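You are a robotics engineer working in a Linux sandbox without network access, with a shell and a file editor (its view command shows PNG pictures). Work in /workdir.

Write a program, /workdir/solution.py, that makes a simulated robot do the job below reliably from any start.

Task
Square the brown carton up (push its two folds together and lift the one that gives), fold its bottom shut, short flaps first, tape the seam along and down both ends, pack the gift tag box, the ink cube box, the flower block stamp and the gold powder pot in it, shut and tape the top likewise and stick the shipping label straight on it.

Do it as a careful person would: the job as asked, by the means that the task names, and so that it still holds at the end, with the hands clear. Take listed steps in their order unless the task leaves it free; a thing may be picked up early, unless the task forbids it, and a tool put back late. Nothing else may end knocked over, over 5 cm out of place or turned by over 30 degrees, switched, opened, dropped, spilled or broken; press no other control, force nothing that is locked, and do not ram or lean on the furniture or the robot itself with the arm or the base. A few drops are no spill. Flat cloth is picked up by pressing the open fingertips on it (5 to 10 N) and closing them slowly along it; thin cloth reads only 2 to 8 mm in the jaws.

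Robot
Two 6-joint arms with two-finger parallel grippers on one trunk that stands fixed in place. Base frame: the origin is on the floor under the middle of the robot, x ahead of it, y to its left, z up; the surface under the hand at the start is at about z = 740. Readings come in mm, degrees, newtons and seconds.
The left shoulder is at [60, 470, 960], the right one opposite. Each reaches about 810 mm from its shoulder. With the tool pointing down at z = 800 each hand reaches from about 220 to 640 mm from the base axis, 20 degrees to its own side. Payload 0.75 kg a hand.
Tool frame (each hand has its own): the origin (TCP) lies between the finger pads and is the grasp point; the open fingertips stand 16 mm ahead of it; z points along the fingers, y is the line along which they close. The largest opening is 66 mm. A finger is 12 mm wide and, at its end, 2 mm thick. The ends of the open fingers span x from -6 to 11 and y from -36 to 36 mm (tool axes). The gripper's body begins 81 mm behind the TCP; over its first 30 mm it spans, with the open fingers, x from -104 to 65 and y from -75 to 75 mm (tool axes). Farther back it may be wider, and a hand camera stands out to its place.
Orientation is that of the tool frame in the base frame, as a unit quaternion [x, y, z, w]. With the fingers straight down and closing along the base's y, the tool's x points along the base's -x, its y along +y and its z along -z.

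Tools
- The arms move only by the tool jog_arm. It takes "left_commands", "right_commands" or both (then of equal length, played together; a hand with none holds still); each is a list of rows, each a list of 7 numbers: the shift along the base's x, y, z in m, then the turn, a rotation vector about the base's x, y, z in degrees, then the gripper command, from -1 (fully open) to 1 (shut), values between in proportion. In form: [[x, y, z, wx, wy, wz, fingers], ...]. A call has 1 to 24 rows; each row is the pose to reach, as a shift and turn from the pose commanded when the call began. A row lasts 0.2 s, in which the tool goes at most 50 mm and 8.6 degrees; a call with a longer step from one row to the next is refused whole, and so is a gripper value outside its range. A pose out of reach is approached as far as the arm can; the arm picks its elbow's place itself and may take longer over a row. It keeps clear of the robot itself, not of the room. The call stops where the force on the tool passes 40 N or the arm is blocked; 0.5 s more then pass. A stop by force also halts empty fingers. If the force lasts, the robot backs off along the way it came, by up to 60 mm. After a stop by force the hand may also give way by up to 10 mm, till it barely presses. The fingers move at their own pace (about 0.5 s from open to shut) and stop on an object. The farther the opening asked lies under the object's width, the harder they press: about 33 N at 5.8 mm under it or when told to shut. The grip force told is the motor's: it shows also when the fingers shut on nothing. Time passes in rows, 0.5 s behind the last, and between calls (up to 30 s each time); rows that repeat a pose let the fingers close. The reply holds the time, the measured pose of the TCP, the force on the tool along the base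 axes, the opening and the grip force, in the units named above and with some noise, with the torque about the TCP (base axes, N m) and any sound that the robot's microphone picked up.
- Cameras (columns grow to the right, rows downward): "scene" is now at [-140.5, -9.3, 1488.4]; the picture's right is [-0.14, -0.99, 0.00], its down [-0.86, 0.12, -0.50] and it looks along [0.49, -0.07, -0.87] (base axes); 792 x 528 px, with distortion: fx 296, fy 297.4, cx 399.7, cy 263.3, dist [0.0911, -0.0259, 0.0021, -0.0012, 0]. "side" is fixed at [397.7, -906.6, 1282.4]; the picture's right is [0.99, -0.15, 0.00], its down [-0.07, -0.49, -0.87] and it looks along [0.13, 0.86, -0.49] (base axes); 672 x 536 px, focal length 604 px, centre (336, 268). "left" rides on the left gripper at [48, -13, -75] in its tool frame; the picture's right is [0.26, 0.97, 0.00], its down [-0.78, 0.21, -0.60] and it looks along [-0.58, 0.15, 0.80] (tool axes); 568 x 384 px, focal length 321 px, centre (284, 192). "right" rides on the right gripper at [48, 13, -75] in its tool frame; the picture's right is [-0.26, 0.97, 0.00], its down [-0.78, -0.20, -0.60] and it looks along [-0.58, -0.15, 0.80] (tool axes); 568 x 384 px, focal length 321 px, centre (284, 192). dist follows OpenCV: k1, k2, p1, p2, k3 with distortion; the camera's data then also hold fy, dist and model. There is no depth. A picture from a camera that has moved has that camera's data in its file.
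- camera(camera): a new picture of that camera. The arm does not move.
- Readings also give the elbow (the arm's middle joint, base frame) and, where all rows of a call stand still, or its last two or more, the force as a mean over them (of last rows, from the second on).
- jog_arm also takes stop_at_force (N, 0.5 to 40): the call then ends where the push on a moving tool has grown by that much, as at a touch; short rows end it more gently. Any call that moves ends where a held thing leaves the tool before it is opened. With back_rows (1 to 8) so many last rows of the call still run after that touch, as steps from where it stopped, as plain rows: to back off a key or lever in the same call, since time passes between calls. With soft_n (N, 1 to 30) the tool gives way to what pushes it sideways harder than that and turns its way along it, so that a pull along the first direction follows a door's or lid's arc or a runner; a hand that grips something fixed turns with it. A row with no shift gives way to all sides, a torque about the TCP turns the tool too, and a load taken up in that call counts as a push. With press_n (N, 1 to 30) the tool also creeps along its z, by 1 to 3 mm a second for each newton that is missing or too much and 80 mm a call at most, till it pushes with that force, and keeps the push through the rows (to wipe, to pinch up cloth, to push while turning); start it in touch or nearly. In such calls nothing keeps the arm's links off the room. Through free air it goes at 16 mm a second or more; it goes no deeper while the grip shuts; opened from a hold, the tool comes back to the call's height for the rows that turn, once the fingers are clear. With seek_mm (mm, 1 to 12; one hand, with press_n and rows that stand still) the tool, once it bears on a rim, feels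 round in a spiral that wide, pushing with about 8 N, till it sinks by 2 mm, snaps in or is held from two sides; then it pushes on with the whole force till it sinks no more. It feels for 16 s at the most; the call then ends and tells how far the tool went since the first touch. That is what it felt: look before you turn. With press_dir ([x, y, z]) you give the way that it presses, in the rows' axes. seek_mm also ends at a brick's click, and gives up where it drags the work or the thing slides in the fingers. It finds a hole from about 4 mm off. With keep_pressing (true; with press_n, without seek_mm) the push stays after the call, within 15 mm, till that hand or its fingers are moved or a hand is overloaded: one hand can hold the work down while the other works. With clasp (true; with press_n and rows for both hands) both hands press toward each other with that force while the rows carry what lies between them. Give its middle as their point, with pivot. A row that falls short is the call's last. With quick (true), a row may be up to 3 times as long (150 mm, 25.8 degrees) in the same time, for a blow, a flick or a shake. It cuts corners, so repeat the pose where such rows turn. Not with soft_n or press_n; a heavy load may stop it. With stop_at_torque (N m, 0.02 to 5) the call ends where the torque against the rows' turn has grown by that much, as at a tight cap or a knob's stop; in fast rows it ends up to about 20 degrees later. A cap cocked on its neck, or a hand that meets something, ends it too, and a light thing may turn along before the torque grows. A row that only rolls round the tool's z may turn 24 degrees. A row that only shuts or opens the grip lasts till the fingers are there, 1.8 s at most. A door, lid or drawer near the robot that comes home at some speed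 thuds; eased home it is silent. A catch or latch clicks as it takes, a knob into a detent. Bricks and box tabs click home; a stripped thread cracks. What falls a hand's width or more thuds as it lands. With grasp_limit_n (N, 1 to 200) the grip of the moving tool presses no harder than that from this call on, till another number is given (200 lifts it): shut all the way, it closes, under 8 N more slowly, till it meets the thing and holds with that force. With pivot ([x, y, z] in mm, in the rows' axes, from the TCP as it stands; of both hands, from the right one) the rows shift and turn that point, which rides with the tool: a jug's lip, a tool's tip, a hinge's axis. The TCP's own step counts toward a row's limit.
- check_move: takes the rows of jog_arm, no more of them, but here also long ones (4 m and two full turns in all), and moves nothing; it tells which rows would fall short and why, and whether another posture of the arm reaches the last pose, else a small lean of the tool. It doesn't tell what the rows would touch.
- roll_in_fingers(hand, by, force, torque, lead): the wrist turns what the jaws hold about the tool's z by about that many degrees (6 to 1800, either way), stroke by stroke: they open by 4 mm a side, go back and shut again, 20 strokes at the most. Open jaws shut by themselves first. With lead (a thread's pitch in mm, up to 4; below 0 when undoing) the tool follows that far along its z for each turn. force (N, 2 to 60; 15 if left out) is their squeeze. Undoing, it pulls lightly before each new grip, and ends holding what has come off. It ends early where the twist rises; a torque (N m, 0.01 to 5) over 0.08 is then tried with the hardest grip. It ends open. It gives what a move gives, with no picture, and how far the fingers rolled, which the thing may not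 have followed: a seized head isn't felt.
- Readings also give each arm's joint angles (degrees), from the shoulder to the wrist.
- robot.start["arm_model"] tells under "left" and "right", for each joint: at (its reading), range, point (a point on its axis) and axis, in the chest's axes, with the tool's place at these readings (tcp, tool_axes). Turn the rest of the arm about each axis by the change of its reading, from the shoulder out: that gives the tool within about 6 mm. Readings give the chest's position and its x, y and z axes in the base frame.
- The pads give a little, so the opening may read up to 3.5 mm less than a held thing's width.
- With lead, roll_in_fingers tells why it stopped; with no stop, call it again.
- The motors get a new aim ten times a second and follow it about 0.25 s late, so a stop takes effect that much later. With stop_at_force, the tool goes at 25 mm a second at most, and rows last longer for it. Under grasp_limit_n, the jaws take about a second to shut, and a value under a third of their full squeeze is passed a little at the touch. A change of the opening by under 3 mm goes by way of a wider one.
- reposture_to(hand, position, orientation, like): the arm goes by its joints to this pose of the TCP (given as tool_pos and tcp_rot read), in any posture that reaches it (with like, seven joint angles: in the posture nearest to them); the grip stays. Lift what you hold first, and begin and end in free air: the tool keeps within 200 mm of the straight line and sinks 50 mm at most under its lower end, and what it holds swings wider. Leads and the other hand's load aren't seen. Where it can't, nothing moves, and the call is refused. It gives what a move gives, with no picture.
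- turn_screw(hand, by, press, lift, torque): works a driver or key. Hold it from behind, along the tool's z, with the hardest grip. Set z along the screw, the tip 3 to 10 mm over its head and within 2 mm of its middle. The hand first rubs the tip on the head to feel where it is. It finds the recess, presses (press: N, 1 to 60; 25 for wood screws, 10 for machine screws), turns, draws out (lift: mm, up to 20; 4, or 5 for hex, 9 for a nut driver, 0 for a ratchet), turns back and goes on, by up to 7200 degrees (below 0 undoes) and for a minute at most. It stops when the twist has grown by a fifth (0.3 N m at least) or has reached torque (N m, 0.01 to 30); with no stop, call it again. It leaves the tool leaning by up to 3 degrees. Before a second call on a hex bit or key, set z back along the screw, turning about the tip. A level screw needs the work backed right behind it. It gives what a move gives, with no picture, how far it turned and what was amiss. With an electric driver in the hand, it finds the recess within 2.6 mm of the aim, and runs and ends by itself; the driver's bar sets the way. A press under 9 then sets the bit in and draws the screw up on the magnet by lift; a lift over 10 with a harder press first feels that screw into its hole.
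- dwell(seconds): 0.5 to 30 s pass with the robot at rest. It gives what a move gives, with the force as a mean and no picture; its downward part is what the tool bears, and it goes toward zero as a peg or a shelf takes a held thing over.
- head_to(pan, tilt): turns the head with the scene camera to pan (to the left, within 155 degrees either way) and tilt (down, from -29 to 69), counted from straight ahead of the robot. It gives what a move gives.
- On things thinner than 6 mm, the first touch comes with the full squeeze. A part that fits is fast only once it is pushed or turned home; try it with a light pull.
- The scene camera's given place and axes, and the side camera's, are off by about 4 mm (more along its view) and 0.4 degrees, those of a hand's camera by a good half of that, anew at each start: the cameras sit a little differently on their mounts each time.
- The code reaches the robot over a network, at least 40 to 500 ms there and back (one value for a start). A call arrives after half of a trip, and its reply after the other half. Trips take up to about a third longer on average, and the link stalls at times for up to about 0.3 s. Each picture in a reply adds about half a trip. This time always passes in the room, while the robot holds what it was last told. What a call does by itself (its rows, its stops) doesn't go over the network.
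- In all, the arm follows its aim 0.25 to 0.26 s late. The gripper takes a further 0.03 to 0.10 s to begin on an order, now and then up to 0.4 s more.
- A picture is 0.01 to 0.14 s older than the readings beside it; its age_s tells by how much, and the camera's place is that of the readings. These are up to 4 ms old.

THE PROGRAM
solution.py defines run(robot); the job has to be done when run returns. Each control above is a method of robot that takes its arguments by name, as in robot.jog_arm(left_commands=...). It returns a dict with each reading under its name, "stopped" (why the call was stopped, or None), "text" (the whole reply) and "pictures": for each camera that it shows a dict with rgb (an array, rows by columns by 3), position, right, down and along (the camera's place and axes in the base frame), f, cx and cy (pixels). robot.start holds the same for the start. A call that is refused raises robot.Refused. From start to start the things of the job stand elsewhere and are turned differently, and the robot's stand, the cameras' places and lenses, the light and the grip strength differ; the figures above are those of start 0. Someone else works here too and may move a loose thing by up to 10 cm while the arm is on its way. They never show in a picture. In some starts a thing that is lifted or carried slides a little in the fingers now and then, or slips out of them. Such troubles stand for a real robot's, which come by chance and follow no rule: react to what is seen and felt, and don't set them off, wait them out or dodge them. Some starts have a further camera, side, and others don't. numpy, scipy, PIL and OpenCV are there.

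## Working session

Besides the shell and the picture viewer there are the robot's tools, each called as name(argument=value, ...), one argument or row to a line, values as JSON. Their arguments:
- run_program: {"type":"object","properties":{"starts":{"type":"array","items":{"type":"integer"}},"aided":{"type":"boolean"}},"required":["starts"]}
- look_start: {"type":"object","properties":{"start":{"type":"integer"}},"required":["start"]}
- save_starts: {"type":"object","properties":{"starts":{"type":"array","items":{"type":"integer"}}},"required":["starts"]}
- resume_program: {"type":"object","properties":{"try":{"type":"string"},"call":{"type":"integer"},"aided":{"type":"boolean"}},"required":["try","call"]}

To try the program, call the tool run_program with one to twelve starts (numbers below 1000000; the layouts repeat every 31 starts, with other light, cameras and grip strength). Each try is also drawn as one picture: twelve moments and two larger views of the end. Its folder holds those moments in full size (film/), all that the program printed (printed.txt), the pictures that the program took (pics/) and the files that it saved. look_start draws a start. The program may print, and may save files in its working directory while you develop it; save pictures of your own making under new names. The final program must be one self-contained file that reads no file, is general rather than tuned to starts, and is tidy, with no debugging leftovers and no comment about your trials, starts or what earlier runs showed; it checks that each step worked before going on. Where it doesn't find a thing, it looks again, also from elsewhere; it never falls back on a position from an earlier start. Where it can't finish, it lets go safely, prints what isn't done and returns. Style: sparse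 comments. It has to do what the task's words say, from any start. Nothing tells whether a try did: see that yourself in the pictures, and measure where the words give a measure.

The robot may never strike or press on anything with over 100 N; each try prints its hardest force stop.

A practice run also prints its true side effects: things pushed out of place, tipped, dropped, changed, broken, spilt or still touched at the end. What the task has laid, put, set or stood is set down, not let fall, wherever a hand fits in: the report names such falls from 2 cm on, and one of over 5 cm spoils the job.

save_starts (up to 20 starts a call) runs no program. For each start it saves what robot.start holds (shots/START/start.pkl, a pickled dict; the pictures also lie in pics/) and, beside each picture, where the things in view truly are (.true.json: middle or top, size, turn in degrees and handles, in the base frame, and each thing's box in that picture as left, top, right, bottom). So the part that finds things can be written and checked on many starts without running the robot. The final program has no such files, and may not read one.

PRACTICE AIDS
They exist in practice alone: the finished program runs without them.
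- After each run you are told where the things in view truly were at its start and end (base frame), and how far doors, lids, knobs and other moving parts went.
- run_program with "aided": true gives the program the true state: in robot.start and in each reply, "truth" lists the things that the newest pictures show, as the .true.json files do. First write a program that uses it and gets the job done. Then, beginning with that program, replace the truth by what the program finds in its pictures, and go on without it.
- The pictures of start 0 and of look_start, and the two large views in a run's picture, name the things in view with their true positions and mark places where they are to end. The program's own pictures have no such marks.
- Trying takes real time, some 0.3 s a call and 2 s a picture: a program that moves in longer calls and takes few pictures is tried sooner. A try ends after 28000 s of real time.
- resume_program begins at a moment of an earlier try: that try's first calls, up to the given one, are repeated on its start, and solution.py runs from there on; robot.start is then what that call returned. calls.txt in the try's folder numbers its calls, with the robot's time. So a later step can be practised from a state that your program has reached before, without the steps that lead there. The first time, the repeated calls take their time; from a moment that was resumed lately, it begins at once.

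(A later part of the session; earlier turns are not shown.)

View /workdir/v/a.png

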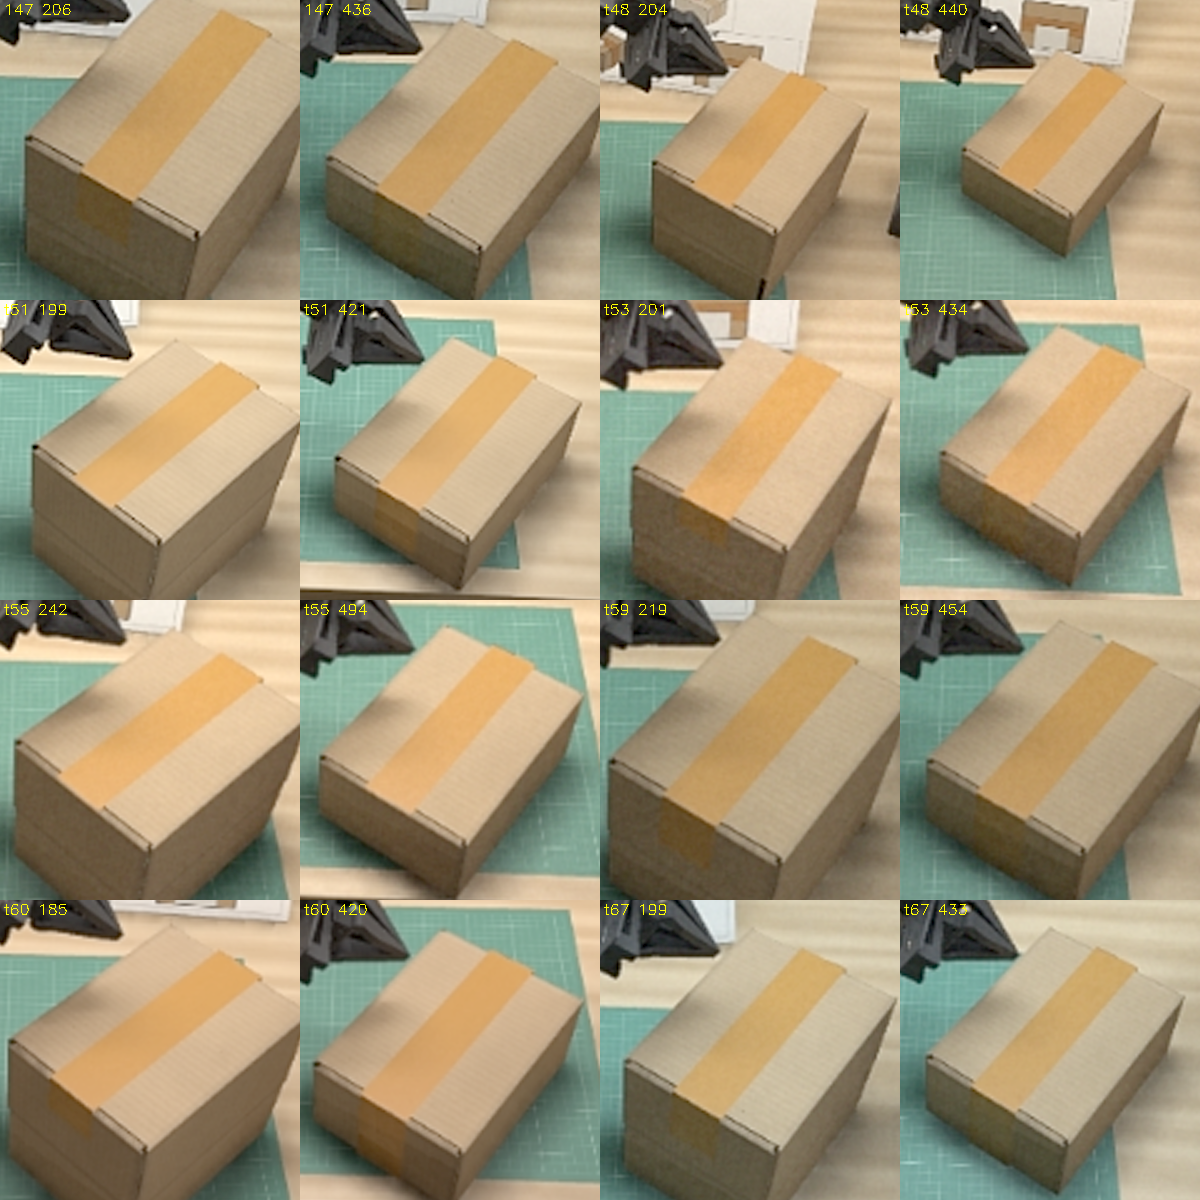

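```bash
cd /workdir; wc -l src/*.py; cat src/i_tape.py
```

```text
   444 src/a_core.py
   312 src/b_view.py
   257 src/c_space.py
   156 src/d_match.py
    78 src/e_carton.py
   294 src/f_things.py
   194 src/g_square.py
   206 src/h_close.py
   209 src/i_tape.py
   248 src/j_pack.py
    93 src/k_label.py
    93 src/z_run.py
  2584 total
# ---------------------------------------------------------------- taping

TOP = 46 + CARD
# The roller's way: place along the seam, height over the top, the gun's slope, push along the seam and push up.
UP_THE_WALL = ((122, -52, 82, -16, 0), (122, -10, 82, -16, 0), (119, 4, 82, -13, 0), (112, 12, 82, -9, -4),
               (95, 13, 80, -4, -8))
ALONG = ((-5, 13, 75, -4, -8), (-90, 13, 55, -4, -8))
DOWN_THE_WALL = ((-106, 13, 45, -2, -7), (-116, 8, 38, 0, -6), (-121, -4, 33, 6, -3), (-122, -20, 30, 10, -2),
                 (-122, -44, 30, 10, -2))
CUT = ((-122, -44, 52, 10, -2), (-150, -44, 52, 0, 0), (-155, 60, 60, 0, 0))
WAITING = (175, 60, 82)
WHOLE_WAY = (WAITING,) + UP_THE_WALL + ALONG + DOWN_THE_WALL + CUT


def rolling(s, z, slope, *_):
    """The gun with its roller in the seam's plane, in the carton's frame."""
    R = ry(slope) @ rx(90)
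    return Pose(vec(s, 0, TOP + z) - R @ Gun.ROLLER, R)


def on_back_flap(z):
    return tip_at((0, 58, z), aim(-58, 33))


def hooking(U, s, far):
    """The left hand's tips reach over the carton and pull its front wall, at s, towards its middle."""
    touch = vec(s, -WIDTH - 7, 34)
    end = touch + unit([-s, WIDTH + 7, 0]) * far
    way = (touch + (0, -22, 32), touch + (0, -22, 0), touch, end, end + (0, -20, 0), end + (0, -20, 45))
    return [U @ tip_at(p, aim(-28, 45)) for p in way]


def carry_gun(rig, hold):
    """hold is the hand's pose in the gun's frame."""
    arm, gun = rig["right"], hold.inv()
    arm.load, arm.contact = (0.4, gun(110, 10, 0)), gun(Gun.ROLLER)
    arm.cargo = np.c_[gun(Gun.BALLS[:, :3]), Gun.BALLS[:, 3]]
    arm.hold = hold


def take_gun(rig):
    """Grips the gun's handle close to the roll; the caller lifts it."""
    gun, arm = rig.things["tape gun"], rig["right"]

    def rate(hold):
        yield ease(rig, "right", [gun.pose @ hold + EZ * 60, gun.pose @ hold], clear=5, without=(gun.name,), width=44)

    def plan():
        options = [Pose((57, 0, -1), ry(-lean) @ aim(180)) for lean in (45, 40, 35, 30)]
        arm.hold = choose(options, rate, "to take the tape gun")
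        return [arm.hold + EZ * 60, arm.hold]

    _, grip = close_in(rig, "right", gun, plan, opening(44))
    rig.go("right", grip + EZ * 38)
    rig.settle("right")
    rig.go("right", grip, speed=10)
    rig.jaws("right", SHUT, 4)
    require(14 < arm.width < 28, "the tape gun was not gripped")
    carry_gun(rig, Pose(gun.pose.local(arm.pose.p) * vec(1, 0, 1), arm.hold.R))
    arm.held, gun.home = rig.things.pop("tape gun"), gun.home or gun.pose


def check_hold(rig):
    """The gun may have turned or slid between the pads: its hold is fitted to a picture."""
    arm = rig["right"]
    require(arm.width > 10, "the tape gun slipped out")
    gun, pad = arm.pose @ arm.hold.inv(), Pose(arm.hold.p, np.eye(3))
    part = Part([arm.held.wires_in_hand() - pad.p],
                blocks=[(pad.inv() @ pose, half) for pose, half in arm.held.solids()[:5]])
    edges = Edges(rig.look("scene"), gun(110, 0, 0), 200, None)
    pose, _, quality, _ = match([edges], gun @ pad, [part], 10, 24, gun.R @ rx(90))
    if quality > 0.5:
        slid = pose.p - arm.pose.p
        pose.p = arm.pose.p + slid * ramp(np.linalg.norm(slid), 6, 12)
        carry_gun(rig, pad @ pose.inv() @ arm.pose)


def taping_site(rig):
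    """A place for the carton where the right arm is strong enough for the gun."""
    box, feet, arm = rig.things["carton"], footprints(rig), rig["right"]

    def rate(U):
        yield floor_gap(feet, U, BOX_HALF) / 20
        yield (115 - overhang(rig, U, BOX_HALF)) / 70
        yield ease(rig, "right", [U @ rolling(s, -52, 82) @ arm.hold for s in (145, 122)], arm.load, 12.4, 4)
        yield ease(rig, "right", [U @ rolling(*p) @ arm.hold for p in WHOLE_WAY], arm.load, 13.6, 4)
        yield ease(rig, "left", [U @ over_seam(125), U @ over_seam(53)])
        yield ease(rig, "left", [U @ on_back_flap(85).ahead(-20), U @ on_back_flap(51)])
        yield ease(rig, "left", hooking(U, 0, 85), strain=13.6)
        yield dragging_slant(rig, box.pose, U, 45)[0] / 0.7

    return choose(spots(425, -115, box.pose.p[2], (-35, -45, -25, -55), 100), rate, "to tape the carton")


def drag_to_site(rig):
    box = rig.things["carton"]
    if box.shut():
        rig.go("left", box.pose @ over_seam(125, -12), speed=12)
        box.flaps[BACK, 1] = box.flaps[FRONT, 1] = 45
        track(rig, 21)
    far, angle = box.pose.apart(box.site)
    if far > 15 or angle > 6:
        drag(rig, box.site)


def lay_tape(rig):
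    """The left hand holds the flaps down while the gun goes up one end, along the seam and down the other."""
    box, arm = rig.things["carton"], rig["right"]
    travel(rig, "left", box.pose @ over_seam(125), box.pose @ over_seam(53), grip=OPEN, margin=15)
    U = track(rig, 15).pose
    rig.go("left", U @ over_seam(120))
    rig.settle("left", within=1)
    rig.go("left", U @ over_seam(80), push=-EZ * 5, speed=10)
    U = press_shut(rig, U)

    def roll(*way, **options):
        rig.heard = ""
        rig.move(*[{"right": (U @ rolling(*p) @ arm.hold, None, U.R[:, 0] * p[3] + EZ * p[4])} for p in way], **options)
        return rig.heard

    for deeper in (0, 3, 6):
        check_hold(rig)
        roll((150, 20, 82, 0, 0), (145, -52, 82, 0, 0))
        rig.settle("right")
        roll((125, -52, 82, 0, 0), speed=4)
        start = [(s - deeper, z, slope, push - deeper, 0) for s, z, slope, push, _ in UP_THE_WALL[:2]]
        if "rip" in roll(*start, speed=4):
            break
        roll((150, -10, 82, 0, 0), (*WAITING, 0, 0))
    else:
        raise Failed("the tape did not take")
    roll(*UP_THE_WALL[2:], speed=4)
    roll(ALONG[0], speed=7)
    rig.go("left", rig["left"].target + EZ * 40, speed=10)
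    travel(rig, "left", U @ on_back_flap(85).ahead(-20), U @ on_back_flap(51), grip=SHUT, margin=15)
    rig.go("left", U @ on_back_flap(70))
    rig.go("left", U @ on_back_flap(51), push=-EZ * 18, speed=6)
    roll(ALONG[1], speed=7)
    roll(*DOWN_THE_WALL, speed=4)
    if "snap" not in roll(CUT[0], speed=5, spin=3):
        roll((-122, -44, 62, 10, -2), speed=5, spin=3)
    roll(CUT[1], speed=5)
    roll(CUT[2])
    rig.go("left", rig["left"].target + EZ * 50)
    travel(rig, "right", Pose((480, -340, 900), rz(-20)) @ rolling(0, -TOP, 60) @ arm.hold)


def tape_cover(view, box):
    """Of the lengths of seam in sight, the share that is more orange than the card beside it."""
    r, _, b = cv2.split(view.smooth + 3)
    across = np.arange(-60, 61, 4.0)
    orange = view.sample(np.where(view.brown > 0.8, np.log(r / b), np.nan).astype(np.float32),
                         grid(box.pose + EZ * TOP, np.arange(-95, 96, 10.0), across))
    gain = []
    for row in orange:
        strip, card = (row[part & np.isfinite(row)] for part in (np.abs(across) < 10, np.abs(across) > 36))
        if len(strip) > 2 and len(card) > 4:
            gain.append(np.median(strip) - np.median(card))
    return np.mean(np.array(gain) > 0.2) if len(gain) > 8 else 0


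def tape_seam(rig):
    box, arm = rig.things["carton"], rig["right"]
    if arm.held is None:
        take_gun(rig)
        box.site = taping_site(rig)
        rig.go("right", arm.target + EZ * 110, speed=15)
    travel(rig, "right", *[box.site @ rolling(*p) @ arm.hold for p in WHOLE_WAY])
    drag_to_site(rig)
    lay_tape(rig)
    box.taped = tape_cover(rig.look("scene"), track(rig)) > 0.8
    require(box.taped, "the tape does not cover the seam")


def clear_gun_place(rig, gun):
    """The left hand pulls the carton away from where the gun belongs."""
    box = rig.things["carton"]
    home = np.concatenate([(gun.home @ pose)(rectangle(*half[:2], 0, 12)[:, 0]) for pose, half in gun.solids()])
    for _ in range(6):
        U = box.pose
        if floor_gap(home, U, BOX_HALF) > 18:
            return
        goal = unit(U.R.T @ vec(440 - U.p[0], 150, 0))
        strokes = []
        for s in sorted((0, 20, 35, 50, 60), key=lambda s: -unit([-s, WIDTH + 7, 0]) @ goal):
            way = U.R @ unit([-s, WIDTH + 7, 0])
            far = next((d for d in range(0, 85, 5) if floor_gap(home, U + way * d, BOX_HALF) > 34), 85)
            strokes.append((hooking(U, s, far), U + way * far))
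        poses, end = choose(strokes, lambda stroke: [1.5 * ease(rig, "left", stroke[0], strain=13.6)],
                            "to pull the carton")
        travel(rig, "left", *poses, grip=SHUT, margin=12)
        rig.go("left", *poses[1:], speed=10)
        box.pose = end
        track(rig, reach=35)
    raise Failed("the tape gun's place could not be cleared")


def return_gun(rig):
    arm = rig["right"]
    gun = arm.held or rig.things["tape gun"]
    if arm.held is None and (gun.pose.apart(gun.home)[0] > 25 or gun.pose.apart(gun.home)[1] > 12):
        take_gun(rig)
        rig.go("right", arm.target + EZ * 110, speed=15)
    if arm.held is not None:
        clear_gun_place(rig, gun)
        put_down(rig, "right", gun.home, opening(44))
    gun.home = None
```

```bash
cd /workdir; cat src/a_core.py; cat build.py; ls runs | tail -30
```

```text
import contextlib
import copy
import itertools

import cv2
import numpy as np
from scipy.spatial.distance import cdist
from scipy.spatial.transform import Rotation

TABLE = 740.0
HANDS = ("left", "right")
SIDE = {"left": -1, "right": 1}
OPEN, SHUT = -1.0, 1.0
EX, EY, EZ = np.eye(3)


class Failed(Exception):
    """A step could not be done."""


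class Stopped(Failed):
    """The robot ended a move by itself."""


def require(ok, complaint):
    if not ok:
        raise Failed(complaint)


# ---------------------------------------------------------------- geometry

def vec(*v):
    return np.array(v, float)


def unit(v):
    return np.asarray(v, float) / np.linalg.norm(v)


def wrap(a, period=360.0):
    return (a + period / 2) % period - period / 2


def cos(a):
    return np.cos(np.radians(a))


def sin(a):
    return np.sin(np.radians(a))


def heading(v):
    return np.degrees(np.arctan2(v[1], v[0]))


def rx(a):
    c, s = cos(a), sin(a)
    return np.array([[1, 0, 0], [0, c, -s], [0, s, c]])


def ry(a):
    c, s = cos(a), sin(a)
    return np.array([[c, 0, s], [0, 1, 0], [-s, 0, c]])


def rz(a):
    c, s = cos(a), sin(a)
    return np.array([[c, -s, 0], [s, c, 0], [0, 0, 1]])


def turn(v):
    return cv2.Rodrigues(np.radians(np.asarray(v, float)))[0]


def turn_of(R):
    return Rotation.from_matrix(R).as_rotvec(degrees=True)


def frame(z, y):
    """Tool axes with the fingers along z, closing as nearly as possible along y."""
    z = unit(z)
    y = unit(np.asarray(y, float) - z * np.dot(y, z))
    return np.column_stack([np.cross(y, z), y, z])


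FLANGE = np.array([[0, 0, 1.0], [0, 1, 0], [-1, 0, 0]])


def aim(yaw, pitch=90.0, roll=0.0):
    """Tool axes that point towards yaw and down by pitch; at roll 0 the jaws close level."""
    return rz(yaw) @ ry(pitch) @ rx(roll) @ FLANGE


class Pose:
    """A rigid frame."""

    def __init__(self, p, R):
        self.p, self.R = np.asarray(p, float), np.asarray(R, float)

    def __call__(self, *local):
        return np.asarray(local[0] if len(local) == 1 else local, float) @ self.R.T + self.p

    def __matmul__(self, other):
        return Pose(self(other.p), self.R @ other.R)

    def __add__(self, shift):
        return Pose(self.p + shift, self.R)

    def __sub__(self, shift):
        return Pose(self.p - shift, self.R)

    def inv(self):
        return Pose(-self.p @ self.R, self.R.T)

    def local(self, P):
        return (np.asarray(P, float) - self.p) @ self.R

    def ahead(self, d):
        return Pose(self.p + self.R[:, 2] * d, self.R)

    def turned(self, R, about):
        return Pose(about + R @ (self.p - about), R @ self.R)

    def towards(self, other, t):
        return Pose(self.p + (other.p - self.p) * t, turn(turn_of(other.R @ self.R.T) * t) @ self.R)

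    def apart(self, other):
        return np.linalg.norm(other.p - self.p), np.linalg.norm(turn_of(other.R @ self.R.T))

    @property
    def yaw(self):
        return heading(self.R[:, 0])


WORLD = Pose(np.zeros(3), np.eye(3))


def gauss_newton(residual, x, steps=6, robust=None, h=1e-3):
    """Least squares; robust gives a Cauchy scale per residual. Returns x, residuals, covariance."""
    x = np.array(x, float)
    for step in range(steps):
        e = residual(x)
        J = np.stack([(residual(x + d * h) - e) / h for d in np.eye(len(x))], 1)
        w = np.ones(len(e)) if robust is None else 1 / (1 + (e / (robust * (3 if step < steps // 3 else 1))) ** 2)
        H = J.T @ (J * w[:, None]) + 1e-9 * np.eye(len(x))
        x -= np.linalg.solve(H, J.T @ (w * e))
    return x, residual(x), np.linalg.inv(H)


# ---------------------------------------------------------------- arms

SHOULDER = {"left": vec(60, 470, 960), "right": vec(60, -470, 960)}
UPPER_ARM, FOREARM, HAND = vec(59.55, 0, 300), 300.0, 200.0
Q_LOW, Q_HIGH = vec(-175, -104, 22, -173, -105, -173), vec(175, 70, 178, 173, 126, 173)
SAG = vec(0, 0.16, 0.09, 0.2, 0.4, 0.5)
FLEX = vec(0, 0, 0.02, 0.2, 0.1, 0.1)
FRICTION = vec(0.13, 0.52, 0.5, 0.2, 0.22, 0.3)
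LOAD_FRICTION = vec(0, 0.076, 0, 0, 0, 0)
COMPLIANCE = vec(0.34, 0.2, 0.14, 0.7, 0.4, 0.6)
TIP = vec(2.5, 0, 16)
NOTHING = np.zeros(3)


def chain(hand, q):
    """The tool's pose, the joints' axes and a point on each axis."""
    s, base = SIDE[hand], SHOULDER[hand]
    R0 = rz(s * q[0])
    elbow = base + R0 @ ry(q[1]) @ UPPER_ARM
    R2 = R0 @ ry(q[1] + q[2] - 90)
    wrist = elbow + R2[:, 0] * FOREARM
    R3 = R2 @ rx(s * q[3])
    R4 = R3 @ ry(q[4])
    axes = np.array([s * EZ, R0[:, 1], R0[:, 1], s * R2[:, 0], R3[:, 1], s * R4[:, 0]])
    points = np.array([base, base, elbow, wrist, wrist, wrist])
    return Pose(wrist + R4[:, 0] * HAND, R4 @ rx(s * q[5]) @ FLANGE), axes, points


def forward(hand, q):
    return chain(hand, q)[0]


def postures(hand, pose):
    """Both joint solutions for a pose (wrist bent down, bent up); none if it is too far."""
    s = SIDE[hand]
    w = pose.p - pose.R[:, 2] * HAND - SHOULDER[hand]
    upper, offset = np.linalg.norm(UPPER_ARM), np.degrees(np.arctan2(UPPER_ARM[0], UPPER_ARM[2]))
    c = (w @ w - upper ** 2 - FOREARM ** 2) / (2 * upper * FOREARM)
    if abs(c) > 1:
        return []
    bend = np.degrees(np.arccos(c))
    q1 = heading([w[2], np.hypot(w[0], w[1])]) - heading([upper + FOREARM * c, FOREARM * sin(bend)]) - offset
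    q2 = bend + offset
    M = (rz(heading(w)) @ ry(q1 + q2 - 90)).T @ pose.R @ FLANGE.T
    q3, q5 = heading([-M[2, 0], M[1, 0]]), heading([M[0, 2], M[0, 1]])
    q4 = np.degrees(np.arccos(np.clip(M[0, 0], -1, 1)))
    return [vec(s * heading(w), q1, q2, s * wrap(q3 + k), q4 * (-1 if k else 1), s * wrap(q5 + k)) for k in (0, 180)]


def room(q):
    """Degrees left to the nearest joint limit."""
    return min((q - Q_LOW).min(), (Q_HIGH - q).min())


def inverse(hand, pose, near=None):
    found = postures(hand, pose)
    if near is None:
        found = found[:1]
    if not found:
        return None
    q = found[0] if near is None else min(found, key=lambda q: np.abs(q - near).sum())
    return q if room(q) > 0 else None


def weight_torque(hand, q, load=None):
    """Gravity's torque on each joint; load is (kg, point in the tool frame)."""
    tool, axes, points = chain(hand, q)
    base, elbow, wrist = points[0], points[2], points[3]
    masses = [(0.8, (base + 2 * elbow) / 3, 2), (0.4, 0.6 * elbow + 0.4 * wrist, 3),
              (0.4, 0.2 * elbow + 0.8 * wrist, 4), (0.9, tool(0, 0, -110), 6), (0.15, tool(-80, 0, -100), 6)]
    if load:
        masses.append((load[0], tool(load[1]), 6))
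    torque = np.zeros(6)
    for kg, place, joints in masses:
        d = place - points[:joints]
        torque[:joints] += kg * 0.00981 * (d[:, 0] * axes[:joints, 1] - d[:, 1] * axes[:joints, 0])
    return torque


class Arm:
    """One arm's calibration, and the commands that make up for its sag and friction."""

    def __init__(self, hand, reading):
        self.hand = hand
        self.offset = np.zeros(6)
        self.base = self.mount = WORLD
        self.load = self.cargo = self.held = self.hold = None
        self.grip, self.push, self.contact = OPEN, NOTHING, TIP
        self.pinching = self.adrift = False
        self.way = np.zeros(6)
        self.trim = np.zeros(6)
        self.update(reading)
        self.command = self.read
        self.goal = self.q

    def update(self, reading):
        h = self.hand
        self.read = Pose(reading[h + "_tool_pos"], Rotation.from_quat(reading[h + "_tcp_rot"]).as_matrix())
        self.q_read = np.array(reading[h + "_joint angles"], float)[[0, 1, 3, 4, 5, 6]]
        self.width = reading[h + "_gripper_width"]

    @property
    def q(self):
        return self.q_read + self.offset + FLEX * weight_torque(self.hand, self.q_read, self.load)

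    @property
    def pose(self):
        """Where the tool truly is."""
        fine = forward(self.hand, self.q_read).inv() @ self.read
        return self.place(self.q) @ fine

    @property
    def tip(self):
        return self.pose(TIP)

    @property
    def target(self):
        """Where the tool was last meant to go."""
        return self.place(self.goal)

    def place(self, q):
        return self.base @ forward(self.hand, q)

    def solve(self, pose, near):
        q = inverse(self.hand, self.base.inv() @ pose, near)
        require(q is not None, f"the {self.hand} arm does not reach {np.round(pose.p)}")
        return q

    def motor_angles(self, q, way, push=NOTHING):
        g = weight_torque(self.hand, q, self.load)
        tool, axes, points = chain(self.hand, q)
        effort = (axes * np.cross(tool(self.contact) - points, push)).sum(1) / 1000
        return (q - self.offset - (SAG + FLEX) * g + way * (FRICTION + LOAD_FRICTION * np.abs(g))
                + COMPLIANCE * effort + self.trim)

    def release(self):
        """Forgets what the hand held, and returns it."""
        thing, self.held, self.cargo, self.load = self.held, None, None, None
        self.contact, self.pinching = TIP, False
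        return thing

    def halted(self):
        """After a stop the robot commands about the pose that keeps the arm where it is."""
        self.adrift = True
        self.goal, self.way, self.trim, self.push = self.q, np.zeros(6), np.zeros(6), NOTHING
        self.command = forward(self.hand, self.motor_angles(self.q, self.way))

    def plan(self, track):
        """The command poses and friction directions for a run of (true joint angles, grip, push)."""
        way, before, out = self.way, self.goal, []
        for q, _, push in track:
            way = np.clip(way + (q - before) / 0.08, -1, 1)
            out.append((forward(self.hand, self.motor_angles(q, way, push)), way))
            before = q
        return out


class Rig:
    """The robot in true coordinates."""

    def __init__(self, robot):
        self.robot = robot
        self.troubles = (Failed, robot.Refused, ValueError, cv2.error)
        self.arms = {h: Arm(h, robot.start) for h in HANDS}
        self.head = WORLD
        self.mat = None
        self.things, self.tints, self.heard = {"room": own_stand()}, {}, ""

    def __getitem__(self, hand):
        return self.arms[hand]

    def call(self, name, **args):
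        reply = getattr(self.robot, name)(**args)
        if "left_tool_pos" in reply:
            for arm in self.arms.values():
                arm.update(reply)
        self.heard += "".join(line for line in reply["text"].splitlines() if line.startswith("heard"))
        return reply

    def look(self, name):
        view = View(self.call("camera", camera=name)["pictures"][name], self.tints.get(name))
        view.name, self.tints[name] = name, view.tint
        if name == "scene":
            view.pose = view.pose @ self.head
        else:
            arm = self[name]
            view.on_tool = arm.read.inv() @ view.pose
            view.pose = arm.pose @ view.on_tool @ arm.mount
        return view

    def move(self, *stops, speed=25.0, spin=6.0, hold=1, **options):
        """Straight moves through stops, each {hand: pose or (pose, grip, push)}; mm and degrees a row."""
        hands = [h for h in HANDS if any(h in stop for stop in stops)]
        tracks = {h: [(self[h].goal, self[h].grip, self[h].push)] for h in hands}
        for stop in stops:
            legs, rows = {}, 1
            for h in hands:
                q, grip, push = tracks[h][-1]
                given = stop[h] if isinstance(stop.get(h), tuple) else (stop.get(h),)
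                pose, new_grip, new_push = (given + (None, None))[:3]
                if new_push is None:
                    new_push = push if pose is None else NOTHING
                start = self[h].place(q)
                legs[h] = (start, pose or start, grip if new_grip is None else new_grip, push, new_push)
                far, angle = start.apart(legs[h][1])
                rows = max(rows, far / speed, angle / spin, np.linalg.norm(new_push - push) / 6)
            rows = int(np.ceil(rows - 1e-3))
            for h, (start, end, grip, push, new_push) in legs.items():
                for t in np.arange(1, rows + 1) / rows:
                    q = self[h].solve(start.towards(end, t), tracks[h][-1][0])
                    tracks[h].append((q, grip, push + (new_push - push) * t))
        self.play({h: track[1:] for h, track in tracks.items()}, hold, **options)

    def play(self, tracks, hold, **options):
        """Sends rows of (true joint angles, grip, push)."""
        plans = {h: self[h].plan(track) for h, track in tracks.items()}
        rows, before = [], {h: self[h].command for h in tracks}
        for i in range(len(next(iter(tracks.values())))):
            steps = [before[h].apart(plans[h][i][0]) for h in tracks]
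            parts = int(max(max(far / 49, angle / 8.4) for far, angle in steps)) + 1
            for t in np.arange(1, parts + 1) / parts:
                rows.append({h: (before[h].towards(plans[h][i][0], t), plans[h][i][1], *tracks[h][i]) for h in tracks})
            before = {h: plans[h][i][0] for h in tracks}
        rows += rows[-1:] * hold
        while rows:
            count = 0
            while count < min(24, len(rows)) and all(self[h].command.apart(rows[count][h][0])[1] < 170 for h in tracks):
                count += 1
            batch, rows = rows[:count], rows[count:]
            commands = {}
            for h in tracks:
                origin = self[h].command
                commands[h + "_commands"] = [
                    [*map(float, (row[h][0].p - origin.p) / 1000), *map(float, turn_of(row[h][0].R @ origin.R.T)),
                     float(row[h][3])] for row in batch]
            reply = self.call("jog_arm", **commands, **options)
            for h in tracks:
                arm = self[h]
                arm.command, arm.way, arm.goal, arm.grip, arm.push = batch[-1][h]
            if reply["stopped"]:
                for arm in self.arms.values():
                    arm.halted()
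                raise Stopped(f"a move was stopped: {reply['stopped']}")
            if "out of reach" in reply["text"]:
                for h in tracks:
                    self[h].halted()
                raise Stopped("a move fell short")

    def go(self, hand, *poses, grip=None, push=None, **options):
        self.move(*[{hand: (pose, grip, push)} for pose in poses], **options)

    def jaws(self, hand, grip, rows=3, **options):
        self.move({hand: (None, grip)}, hold=rows, **options)

    def settle(self, *hands, within=2.0, tries=2):
        """In free air, takes out what is left between where the hands are and where they should be."""
        for _ in range(tries):
            off = [h for h in hands if self[h].pose.apart(self[h].target)[0] > within]
            if not off:
                break
            for h in off:
                arm = self[h]
                error = arm.goal - arm.q
                back = (error * arm.way < 0) & (np.abs(error) > 0.15)
                arm.trim = np.clip(arm.trim + 0.7 * error, -2.5, 2.5)
                arm.way = np.where(back, 0.7 * np.sign(error), arm.way)
            self.play({h: [(self[h].goal, self[h].grip, NOTHING)] for h in off}, 1)

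    def swing(self, hand, pose, near=None):
        """Goes by the joints, in free air."""
        arm = self[hand]
        q = arm.solve(pose, near)
        arm.trim, arm.push = np.zeros(6), NOTHING
        way = np.clip(q - arm.q, -1, 1)
        motors = arm.motor_angles(q, way)
        command = forward(hand, motors)
        reply = self.call("reposture_to", hand=hand, position=list(map(float, command.p)),
                          orientation=list(map(float, Rotation.from_matrix(command.R).as_quat())),
                          like=list(map(float, np.insert(motors, 2, 0))))
        arm.command, arm.goal, arm.way, arm.adrift = command, q, way, False
        if reply["stopped"]:
            arm.halted()
            raise Stopped(f"a move was stopped: {reply['stopped']}")


def opening(mm):
    """The gripper command for an opening."""
    return float(np.clip(1 - mm / 33.0, -1, 1))


def tip_at(p, R, finger=0):
    """The tool pose that has the middle of the fingertips at p, or the tip of one open finger."""
    return Pose(vec(*p) - R @ (TIP + EY * 34 * finger), R)


import sys,glob,json,os
# build.py final | exp [run ckpt]   env: LAST, SIDE
src=''.join(open(f).read() for f in sorted(glob.glob('/workdir/src/*.py')))
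if sys.argv[1]=='final': out=src.rstrip()+'\n'
else:
    res=None
    if len(sys.argv)>2:
        d=sorted(glob.glob(f'/workdir/runs/{sys.argv[2]}*'))[0]; res=open(f'{d}/ck_{sys.argv[3]}.json').read(); j=json.loads(res)
        print('try',d.split('/')[-1],'call',j['calls'],'t',j['t'],[l.strip() for l in open(d+'/calls.txt') if l.split()[0]==str(j['calls'])])
    exp=open(f'/workdir/dev/{sys.argv[1]}.py').read()
    if sys.argv[1]!='full': exp=open('/workdir/dev/full.py').read()+exp
    exp=exp.replace('%FIRST%',os.environ.get('FIRST','0')).replace('%LAST%',os.environ.get('LAST','99')).replace('%MAXC%',os.environ.get('MAXC','900')).replace('%SIDE%',os.environ.get('SIDE','1'))
    out=src+f'RESUME={res!r}\n'+open('/workdir/dev/devtools.py').read()+exp
    out+='''
_run=run
def run(robot):
    try: _run(robot)
    except Exception as e:
        log('CRASH',repr(e),[f'{f.name}:{f.lineno}' for f in traceback.extract_tb(e.__traceback__)][1:])
'''
compile(out,'s','exec'); open('/workdir/solution.py','w').write(out)
070_start49
070_start50
070_start57
070_start58
070_start69
070_start85
071_start116
071_start32
071_start34
071_start36
071_start40
071_start42
071_start46
071_start47
071_start64
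071_start66
071_start74
071_start89
072_start105
072_start147
072_start48
072_start51
072_start53
072_start55
072_start59
072_start60
072_start67
072_start72
072_start88
072_start92
```

```bash
cd /workdir; cat dev/full.py; cat dev/devtools.py; ls runs/072_start48 | head -60; grep -n -E "heard|cover|hold|STEP|DONE" runs/072_start48/log.txt | head -80
```

```text
FIRST,LAST=%FIRST%,%LAST%
def state(rig):
    """belief against truth"""
    box=rig.things.get('carton'); T=DEV.truth
    if isinstance(box,Flat):
        t=T.get('brown carton'); th=[T[n]['now'] for n in ('left wall','right wall') if n in T]
        return f"flat {box.pose.p[:2]} y{box.pose.yaw:.0f} a{box.angle:.0f} true {t and (t['centre'],t['yaw'])} {th}"
    if box is None: return ''
    out=f"box {box.pose.p[:2].round()} y{box.pose.yaw:.0f} s{box.shear} {[int(box.flaps[n,1]) for n in (LEFT,RIGHT,FRONT,BACK)]}"
    if sum('flap' in k or 'wall' in k for k in T)>=3:
        B=truebox(); M=B.R.T@box.pose.R; flip=np.round(M)
        if abs(abs(np.linalg.det(flip))-1)<.1:
            fl=[]
            for n in (LEFT,RIGHT,FRONT,BACK):
                m=flip@vec(*n,1); k=f"{NAMES.get((round(m[0]),round(m[1])))} {'bottom' if m[2]>0 else 'top'} flap"; fl.append(int(T[k]['now']) if k in T else '?')
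            th=[T[n]['now'] for n in ('left wall','right wall') if n in T]
            out+=f" err {box.pose.p-B.p} {turn_of(box.pose.R@(B.R@flip).T).round()} true {fl} th{round(th[0]) if th else '?'}"
        else: out+=f' LOST {B.p} {turn_of(B.R)}'
    return out
def caller():
    f=sys._getframe(2); return f'{f.f_code.co_name}:{f.f_lineno}'
import sys
_track=track; _fit=Carton.fit
def _dfit(self,*a):
    r=_fit(self,*a); DEV.q=f'q{r[1]:.2f} n{r[2]:.0f}'; return r
Carton.fit=_dfit
def track(rig,*a,**k):
    before=rig.things['carton'].pose
    try: return _track(rig,*a,**k)
    finally:
        T=DEV.truth
        if SIDEPICS: side(rig); DEV.truth={**DEV.truth,**T}
        log(caller(),DEV.q,f"d{before.apart(rig.things['carton'].pose)[0]:.0f}",state(rig)); mark(rig)
def mark(rig):
    json.dump({'calls':DEV.calls,'t':DEV.t,'state':enc({'rig':rig,'next':DEV.step})},open(f'ck_t{DEV.calls}.json','w'))
def peek(rig,*a):
    side(rig); T=DEV.truth; rig.look('scene'); DEV.truth={**T,**DEV.truth}; log(*a,state(rig),er(rig,'left'),er(rig,'right'))
DEV.step=0
def prepare(rig): rig.heard=''
_ffind=Flat.find
def _dffind(self,views,*a):
    ok=_ffind(self,views,*a); 
    if DEV.rig.things.get('carton') is self:
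        T=DEV.truth
        if SIDEPICS: side(DEV.rig); DEV.truth={**DEV.truth,**T}
        log(caller(),ok,state(DEV.rig))
        if ok and 'genexpr' in caller(): mark(DEV.rig)
    return ok
Flat.find=_dffind
_tfind=Thing.find
def _dtfind(self,views,*a):
    before=self.pose; ok=_tfind(self,views,*a); t=DEV.truth.get({'tape gun':'teal tape gun'}.get(self.name,self.name))
    if before is not None or not ok:
        log(caller(),self.name,ok,self.pose and (self.pose(93.5,17.5,0) if isinstance(self,Gun) else self.pose.p)[:2],self.pose and round(self.pose.yaw),before and f'd{before.apart(self.pose)[0]:.0f}','true',t and (t['centre'],t['yaw']))
    return ok
Thing.find=_dtfind
_choose=choose
def choose(options,rate,purpose):
    c=_choose(options,rate,purpose); r=min(rate(c))
    if r<0.8: log('choose',purpose,round(r,1))
    return c
SIDEPICS=%SIDE%
MAXC=%MAXC%
_mcall=Rig.call
class Enough(Exception): pass
def _gcall(self,name,**a):
    if DEV.calls>MAXC: raise Enough()
    return _mcall(self,name,**a)
Rig.call=_gcall
def logged(step,name):
    def f(rig):
        try: return step(rig)
        except rig.troubles as e:
            log('FAILED',name,e,[f'{f.name}:{f.lineno}' for f in traceback.extract_tb(e.__traceback__)][1:],er(rig,'left'),er(rig,'right')); side(rig); rig.look('scene'); log(state(rig)); raise
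    return f
recover=logged(recover,'recover')
_hold=check_hold
def check_hold(rig):
    h=rig['right'].hold; _hold(rig); d=h.inv()@rig['right'].hold; T=DEV.truth.get('teal tape gun'); G=rig['right'].pose@rig['right'].hold.inv()
    log('hold',d.p,turn_of(d.R),'tilt',np.degrees(np.arccos(G.R[2,2])).round(1),T and T['tilt'])
_cover=tape_cover
def tape_cover(*a):
    c=_cover(*a); log('cover',c); return c
def run(robot):
    S=restore(robot); rig=DEV.rig=S['rig'] if S else Rig(robot); first=FIRST or (S['next'] if S else 0)
    if S: prepare(rig)
    for i in range(first,min(LAST+1,len(STEPS))):
        name,step=STEPS[i]; DEV.step=i
        try: attempt(rig,logged(step,name))
        except rig.troubles as e:
            log('GAVE UP',name); let_go(rig); side(rig); rig.look('scene'); log(state(rig)); return
        log('DONE',i,name,'real',round(time.time()-_T0)); json.dump({'calls':DEV.calls,'t':DEV.t,'state':enc({'rig':rig,'next':i+1})},open(f'ck_{i}.json','w'))
# ---- development only
import pickle, json, time, base64, traceback
np.set_printoptions(precision=1, suppress=True, linewidth=170)
_T0 = time.time()
class DEV: calls=0; t=0; truth={}; n=0; robot=None
def log(*a):
    with open('log.txt', 'a') as f: print(f'[{DEV.calls} {DEV.t:.0f}s]', *a, file=f)
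_call = Rig.call
def _dcall(self, name, **args):
    try: r = _call(self, name, **args)
    except Exception as e:
        log('REFUSED', name, e); raise
    if name != 'check_move': DEV.calls += 1
    DEV.t = r.get('t', DEV.t)
    if r.get('truth') is not None: DEV.truth = {t['name'].replace('brown carton ', ''): t for t in r['truth']}
    if name != 'camera':
        for l in r['text'].split('\n'):
            k = l.split(':')[0]
            if not (k.startswith(('left_', 'right_', 'chest', 'head pan')) or k == 't' or 'joints allow' in k): log('  text:', l[:260])
    return r
Rig.call = _dcall
_upd = Arm.update
def _dupd(self, r): _upd(self, r); self.force = np.array(r[self.hand + "_contact_force"], float)
Arm.update = _dupd
def _hit(self, uv, z):
    d = self.local_rays(uv) @ self.pose.R.T
    return self.pose.p + d * ((z - self.pose.p[2]) / d[..., 2])[..., None]
View.hit = _hit
_look = Rig.look
def _dlook(self, name):
    if DRY: return
    v = _look(self, name); w = copy.copy(v); del w.smooth, w.green, w.brown
    d = dict(w.__dict__); d['pose'] = (v.pose.p, v.pose.R); d.pop('on_tool', None); d['truth'] = DEV.truth
    d['arms'] = {h: (self[h].pose.p, self[h].pose.R, self[h].width, self[h].q) for h in HANDS}
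    if self.mat is not None: d['mat'] = (self.mat.p, self.mat.R)
    pickle.dump(d, open(f'v{DEV.calls:03d}_{name}.pkl', 'wb')); cv2.imwrite(f'v{DEV.calls:03d}_{name}.jpg', v.rgb[:, :, ::-1], [1, 92])
    return v
Rig.look = _dlook
def side(rig):
    try: p = rig.call('camera', camera='side')['pictures']['side']
    except Exception: return
    cv2.imwrite(f'v{DEV.calls:03d}_side.jpg', p['rgb'][:, :, ::-1], [1, 92])
def st(rig, h):
    a = rig[h]; return f"{h[0]} p{a.pose.p} err{a.pose.p-a.target.p} {turn_of(a.pose.R@a.target.R.T)} F{a.force} w{a.width}"
def tr(*names):
    out = []
    for n, t in DEV.truth.items():
        if names and not any(k in n for k in names): continue
        out.append(f"{n}={t['now']:.0f}" if 'now' in t else f"{n}@{t.get('centre', t.get('top'))} y{t.get('yaw')} t{t.get('tilt')}")
    return '; '.join(out)
def enc(o):
    if isinstance(o, np.ndarray): return {'__a': o.tolist()}
    if isinstance(o, (np.floating, np.integer, np.bool_)): return o.item()
    if isinstance(o, dict): return {'__d': [[k, enc(v)] for k, v in o.items()]}
    if isinstance(o, tuple): return {'__t': [enc(v) for v in o]}
    if isinstance(o, list): return [enc(v) for v in o]
    if o is DEV.robot: return {'__r': 0}
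    if isinstance(o, (View, type)): return None
    if hasattr(o, '__dict__'): return {'__o': type(o).__name__, 'v': enc(o.__dict__)}
    return o
def tup(k): return tuple(map(tup,k)) if isinstance(k,list) else k
def dec(o):
    if isinstance(o, list): return [dec(v) for v in o]
    if not isinstance(o, dict): return o
    if '__a' in o: return np.array(o['__a'])
    if '__d' in o: return {tup(k): dec(v) for k, v in o['__d']}
    if '__t' in o: return tuple(dec(v) for v in o['__t'])
    if '__r' in o: return DEV.robot
    x = object.__new__(globals()[o['__o']]); x.__dict__.update(dec(o['v']))
    return x
def ckpt(name, state):
    json.dump({'calls': DEV.calls, 't': DEV.t, 'state': enc(state)}, open(f'ck_{name}.json', 'w')); log('CKPT', name, 'real', round(time.time() - _T0))
def restore(robot):
    DEV.robot = robot
    if RESUME is None: return None
    r = json.loads(RESUME); DEV.calls, DEV.t = r['calls'], r['t']; S=dec(r['state']); S['rig'].troubles=(Failed, robot.Refused, ValueError, cv2.error)
    return S
DRY=False
def er(rig,h):
    a=rig[h]; return f"{h[0]}e{a.pose.p-a.target.p} F{np.round(a.force).astype(int)}"
NAMES={(1,0):'right',(-1,0):'left',(0,1):'back',(0,-1):'front'}
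def truebox():
    """box frame from truth of the walls' flaps (Z towards the bottom)"""
    T=DEV.truth; P=[];Q=[]
    for n,q in (('brown carton',(0,-76.7,0)),('back wall',(0,76.7,0)),('left wall',(-106.7,0,0)),('right wall',(106.7,0,0))):
        if n in T: P.append(T[n]['centre']); Q.append(q)
    for e,s in (('bottom',1),('top',-1)):
        for n,q in (('front',(0,-75,46*s)),('back',(0,75,46*s)),('left',(-105,0,42*s)),('right',(105,0,42*s))):
            if f'{n} {e} flap' in T: P.append(T[f'{n} {e} flap']['pivot']); Q.append(q)
    P,Q=np.array(P,float),np.array(Q,float); u,_,v=np.linalg.svd((P-P.mean(0)).T@(Q-Q.mean(0))); R=u@np.diag([1,1,np.linalg.det(u@v)])@v
    return Pose(P.mean(0)-R@Q.mean(0),R)
calls.txt
ck_0.json
ck_1.json
ck_10.json
ck_11.json
ck_12.json
ck_13.json
ck_14.json
ck_2.json
ck_3.json
ck_4.json
ck_5.json
ck_6.json
ck_7.json
ck_8.json
ck_9.json
ck_t106.json
ck_t111.json
ck_t120.json
ck_t130.json
ck_t139.json
ck_t145.json
ck_t160.json
ck_t162.json
ck_t172.json
ck_t178.json
ck_t204.json
ck_t209.json
ck_t212.json
ck_t229.json
ck_t237.json
ck_t244.json
ck_t249.json
ck_t253.json
ck_t268.json
ck_t287.json
ck_t308.json
ck_t328.json
ck_t338.json
ck_t345.json
ck_t350.json
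ck_t357.json
ck_t367.json
ck_t377.json
ck_t383.json
ck_t396.json
ck_t398.json
ck_t407.json
ck_t413.json
ck_t440.json
ck_t445.json
ck_t448.json
ck_t45.json
ck_t464.json
ck_t470.json
ck_t487.json
ck_t510.json
ck_t64.json
ck_t86.json
ck_t94.json
1:[34 67s] DONE 0 find the things real 108
8:[82 239s] DONE 1 square the carton real 458
11:[94 281s] DONE 2 stand it up real 537
19:[145 422s] DONE 3 fold the bottom real 760
25:[179 493s] hold [ 0. -0.  0.] [0.  2.3 0. ] tilt 92.0 92
26:[184 505s]   text: heard: rip, rip
27:[185 509s]   text: heard: rip
28:[186 513s]   text: heard: rip, rip, rip
29:[193 533s]   text: heard: rip, rip, rip
30:[194 538s]   text: heard: rip
31:[195 543s]   text: heard: rip
32:[196 547s]   text: heard: rip
33:[197 549s]   text: heard: rip
34:[198 553s]   text: heard: rip
35:[199 555s]   text: heard: snap
37:[204 564s] cover 1.0
38:[204 564s] DONE 4 tape the bottom real 1014
41:[220 606s] DONE 5 put the gun back real 1070
44:[237 654s] DONE 6 turn the carton over real 1137
48:[253 704s] DONE 7 spread the flaps real 1207
67:[333 877s] DONE 8 pack the goods real 1459
75:[383 1015s] DONE 9 fold the top real 1715
81:[414 1083s] hold [ 0. -0.  0.] [-0.   0.5 -0. ] tilt 90.1 90
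82:[419 1095s]   text: heard: rip, snap, rip, rip
83:[420 1099s]   text: heard: rip
84:[421 1103s]   text: heard: rip, rip, rip
85:[428 1123s]   text: heard: rip, rip, rip
86:[429 1129s]   text: heard: rip
87:[430 1133s]   text: heard: rip
88:[431 1137s]   text: heard: rip
89:[432 1139s]   text: heard: rip
90:[433 1143s]   text: heard: rip, rip
91:[436 1152s]   text: heard: snap
93:[440 1156s] cover 1.0
94:[440 1156s] DONE 10 tape the top real 2043
97:[458 1200s] DONE 11 put the gun back real 2125
100:[470 1231s] DONE 12 bring the carton to the label real 2180
102:[484 1264s] DONE 13 peel the label off real 2237
105:[511 1317s] DONE 14 stick it on real 2342
```

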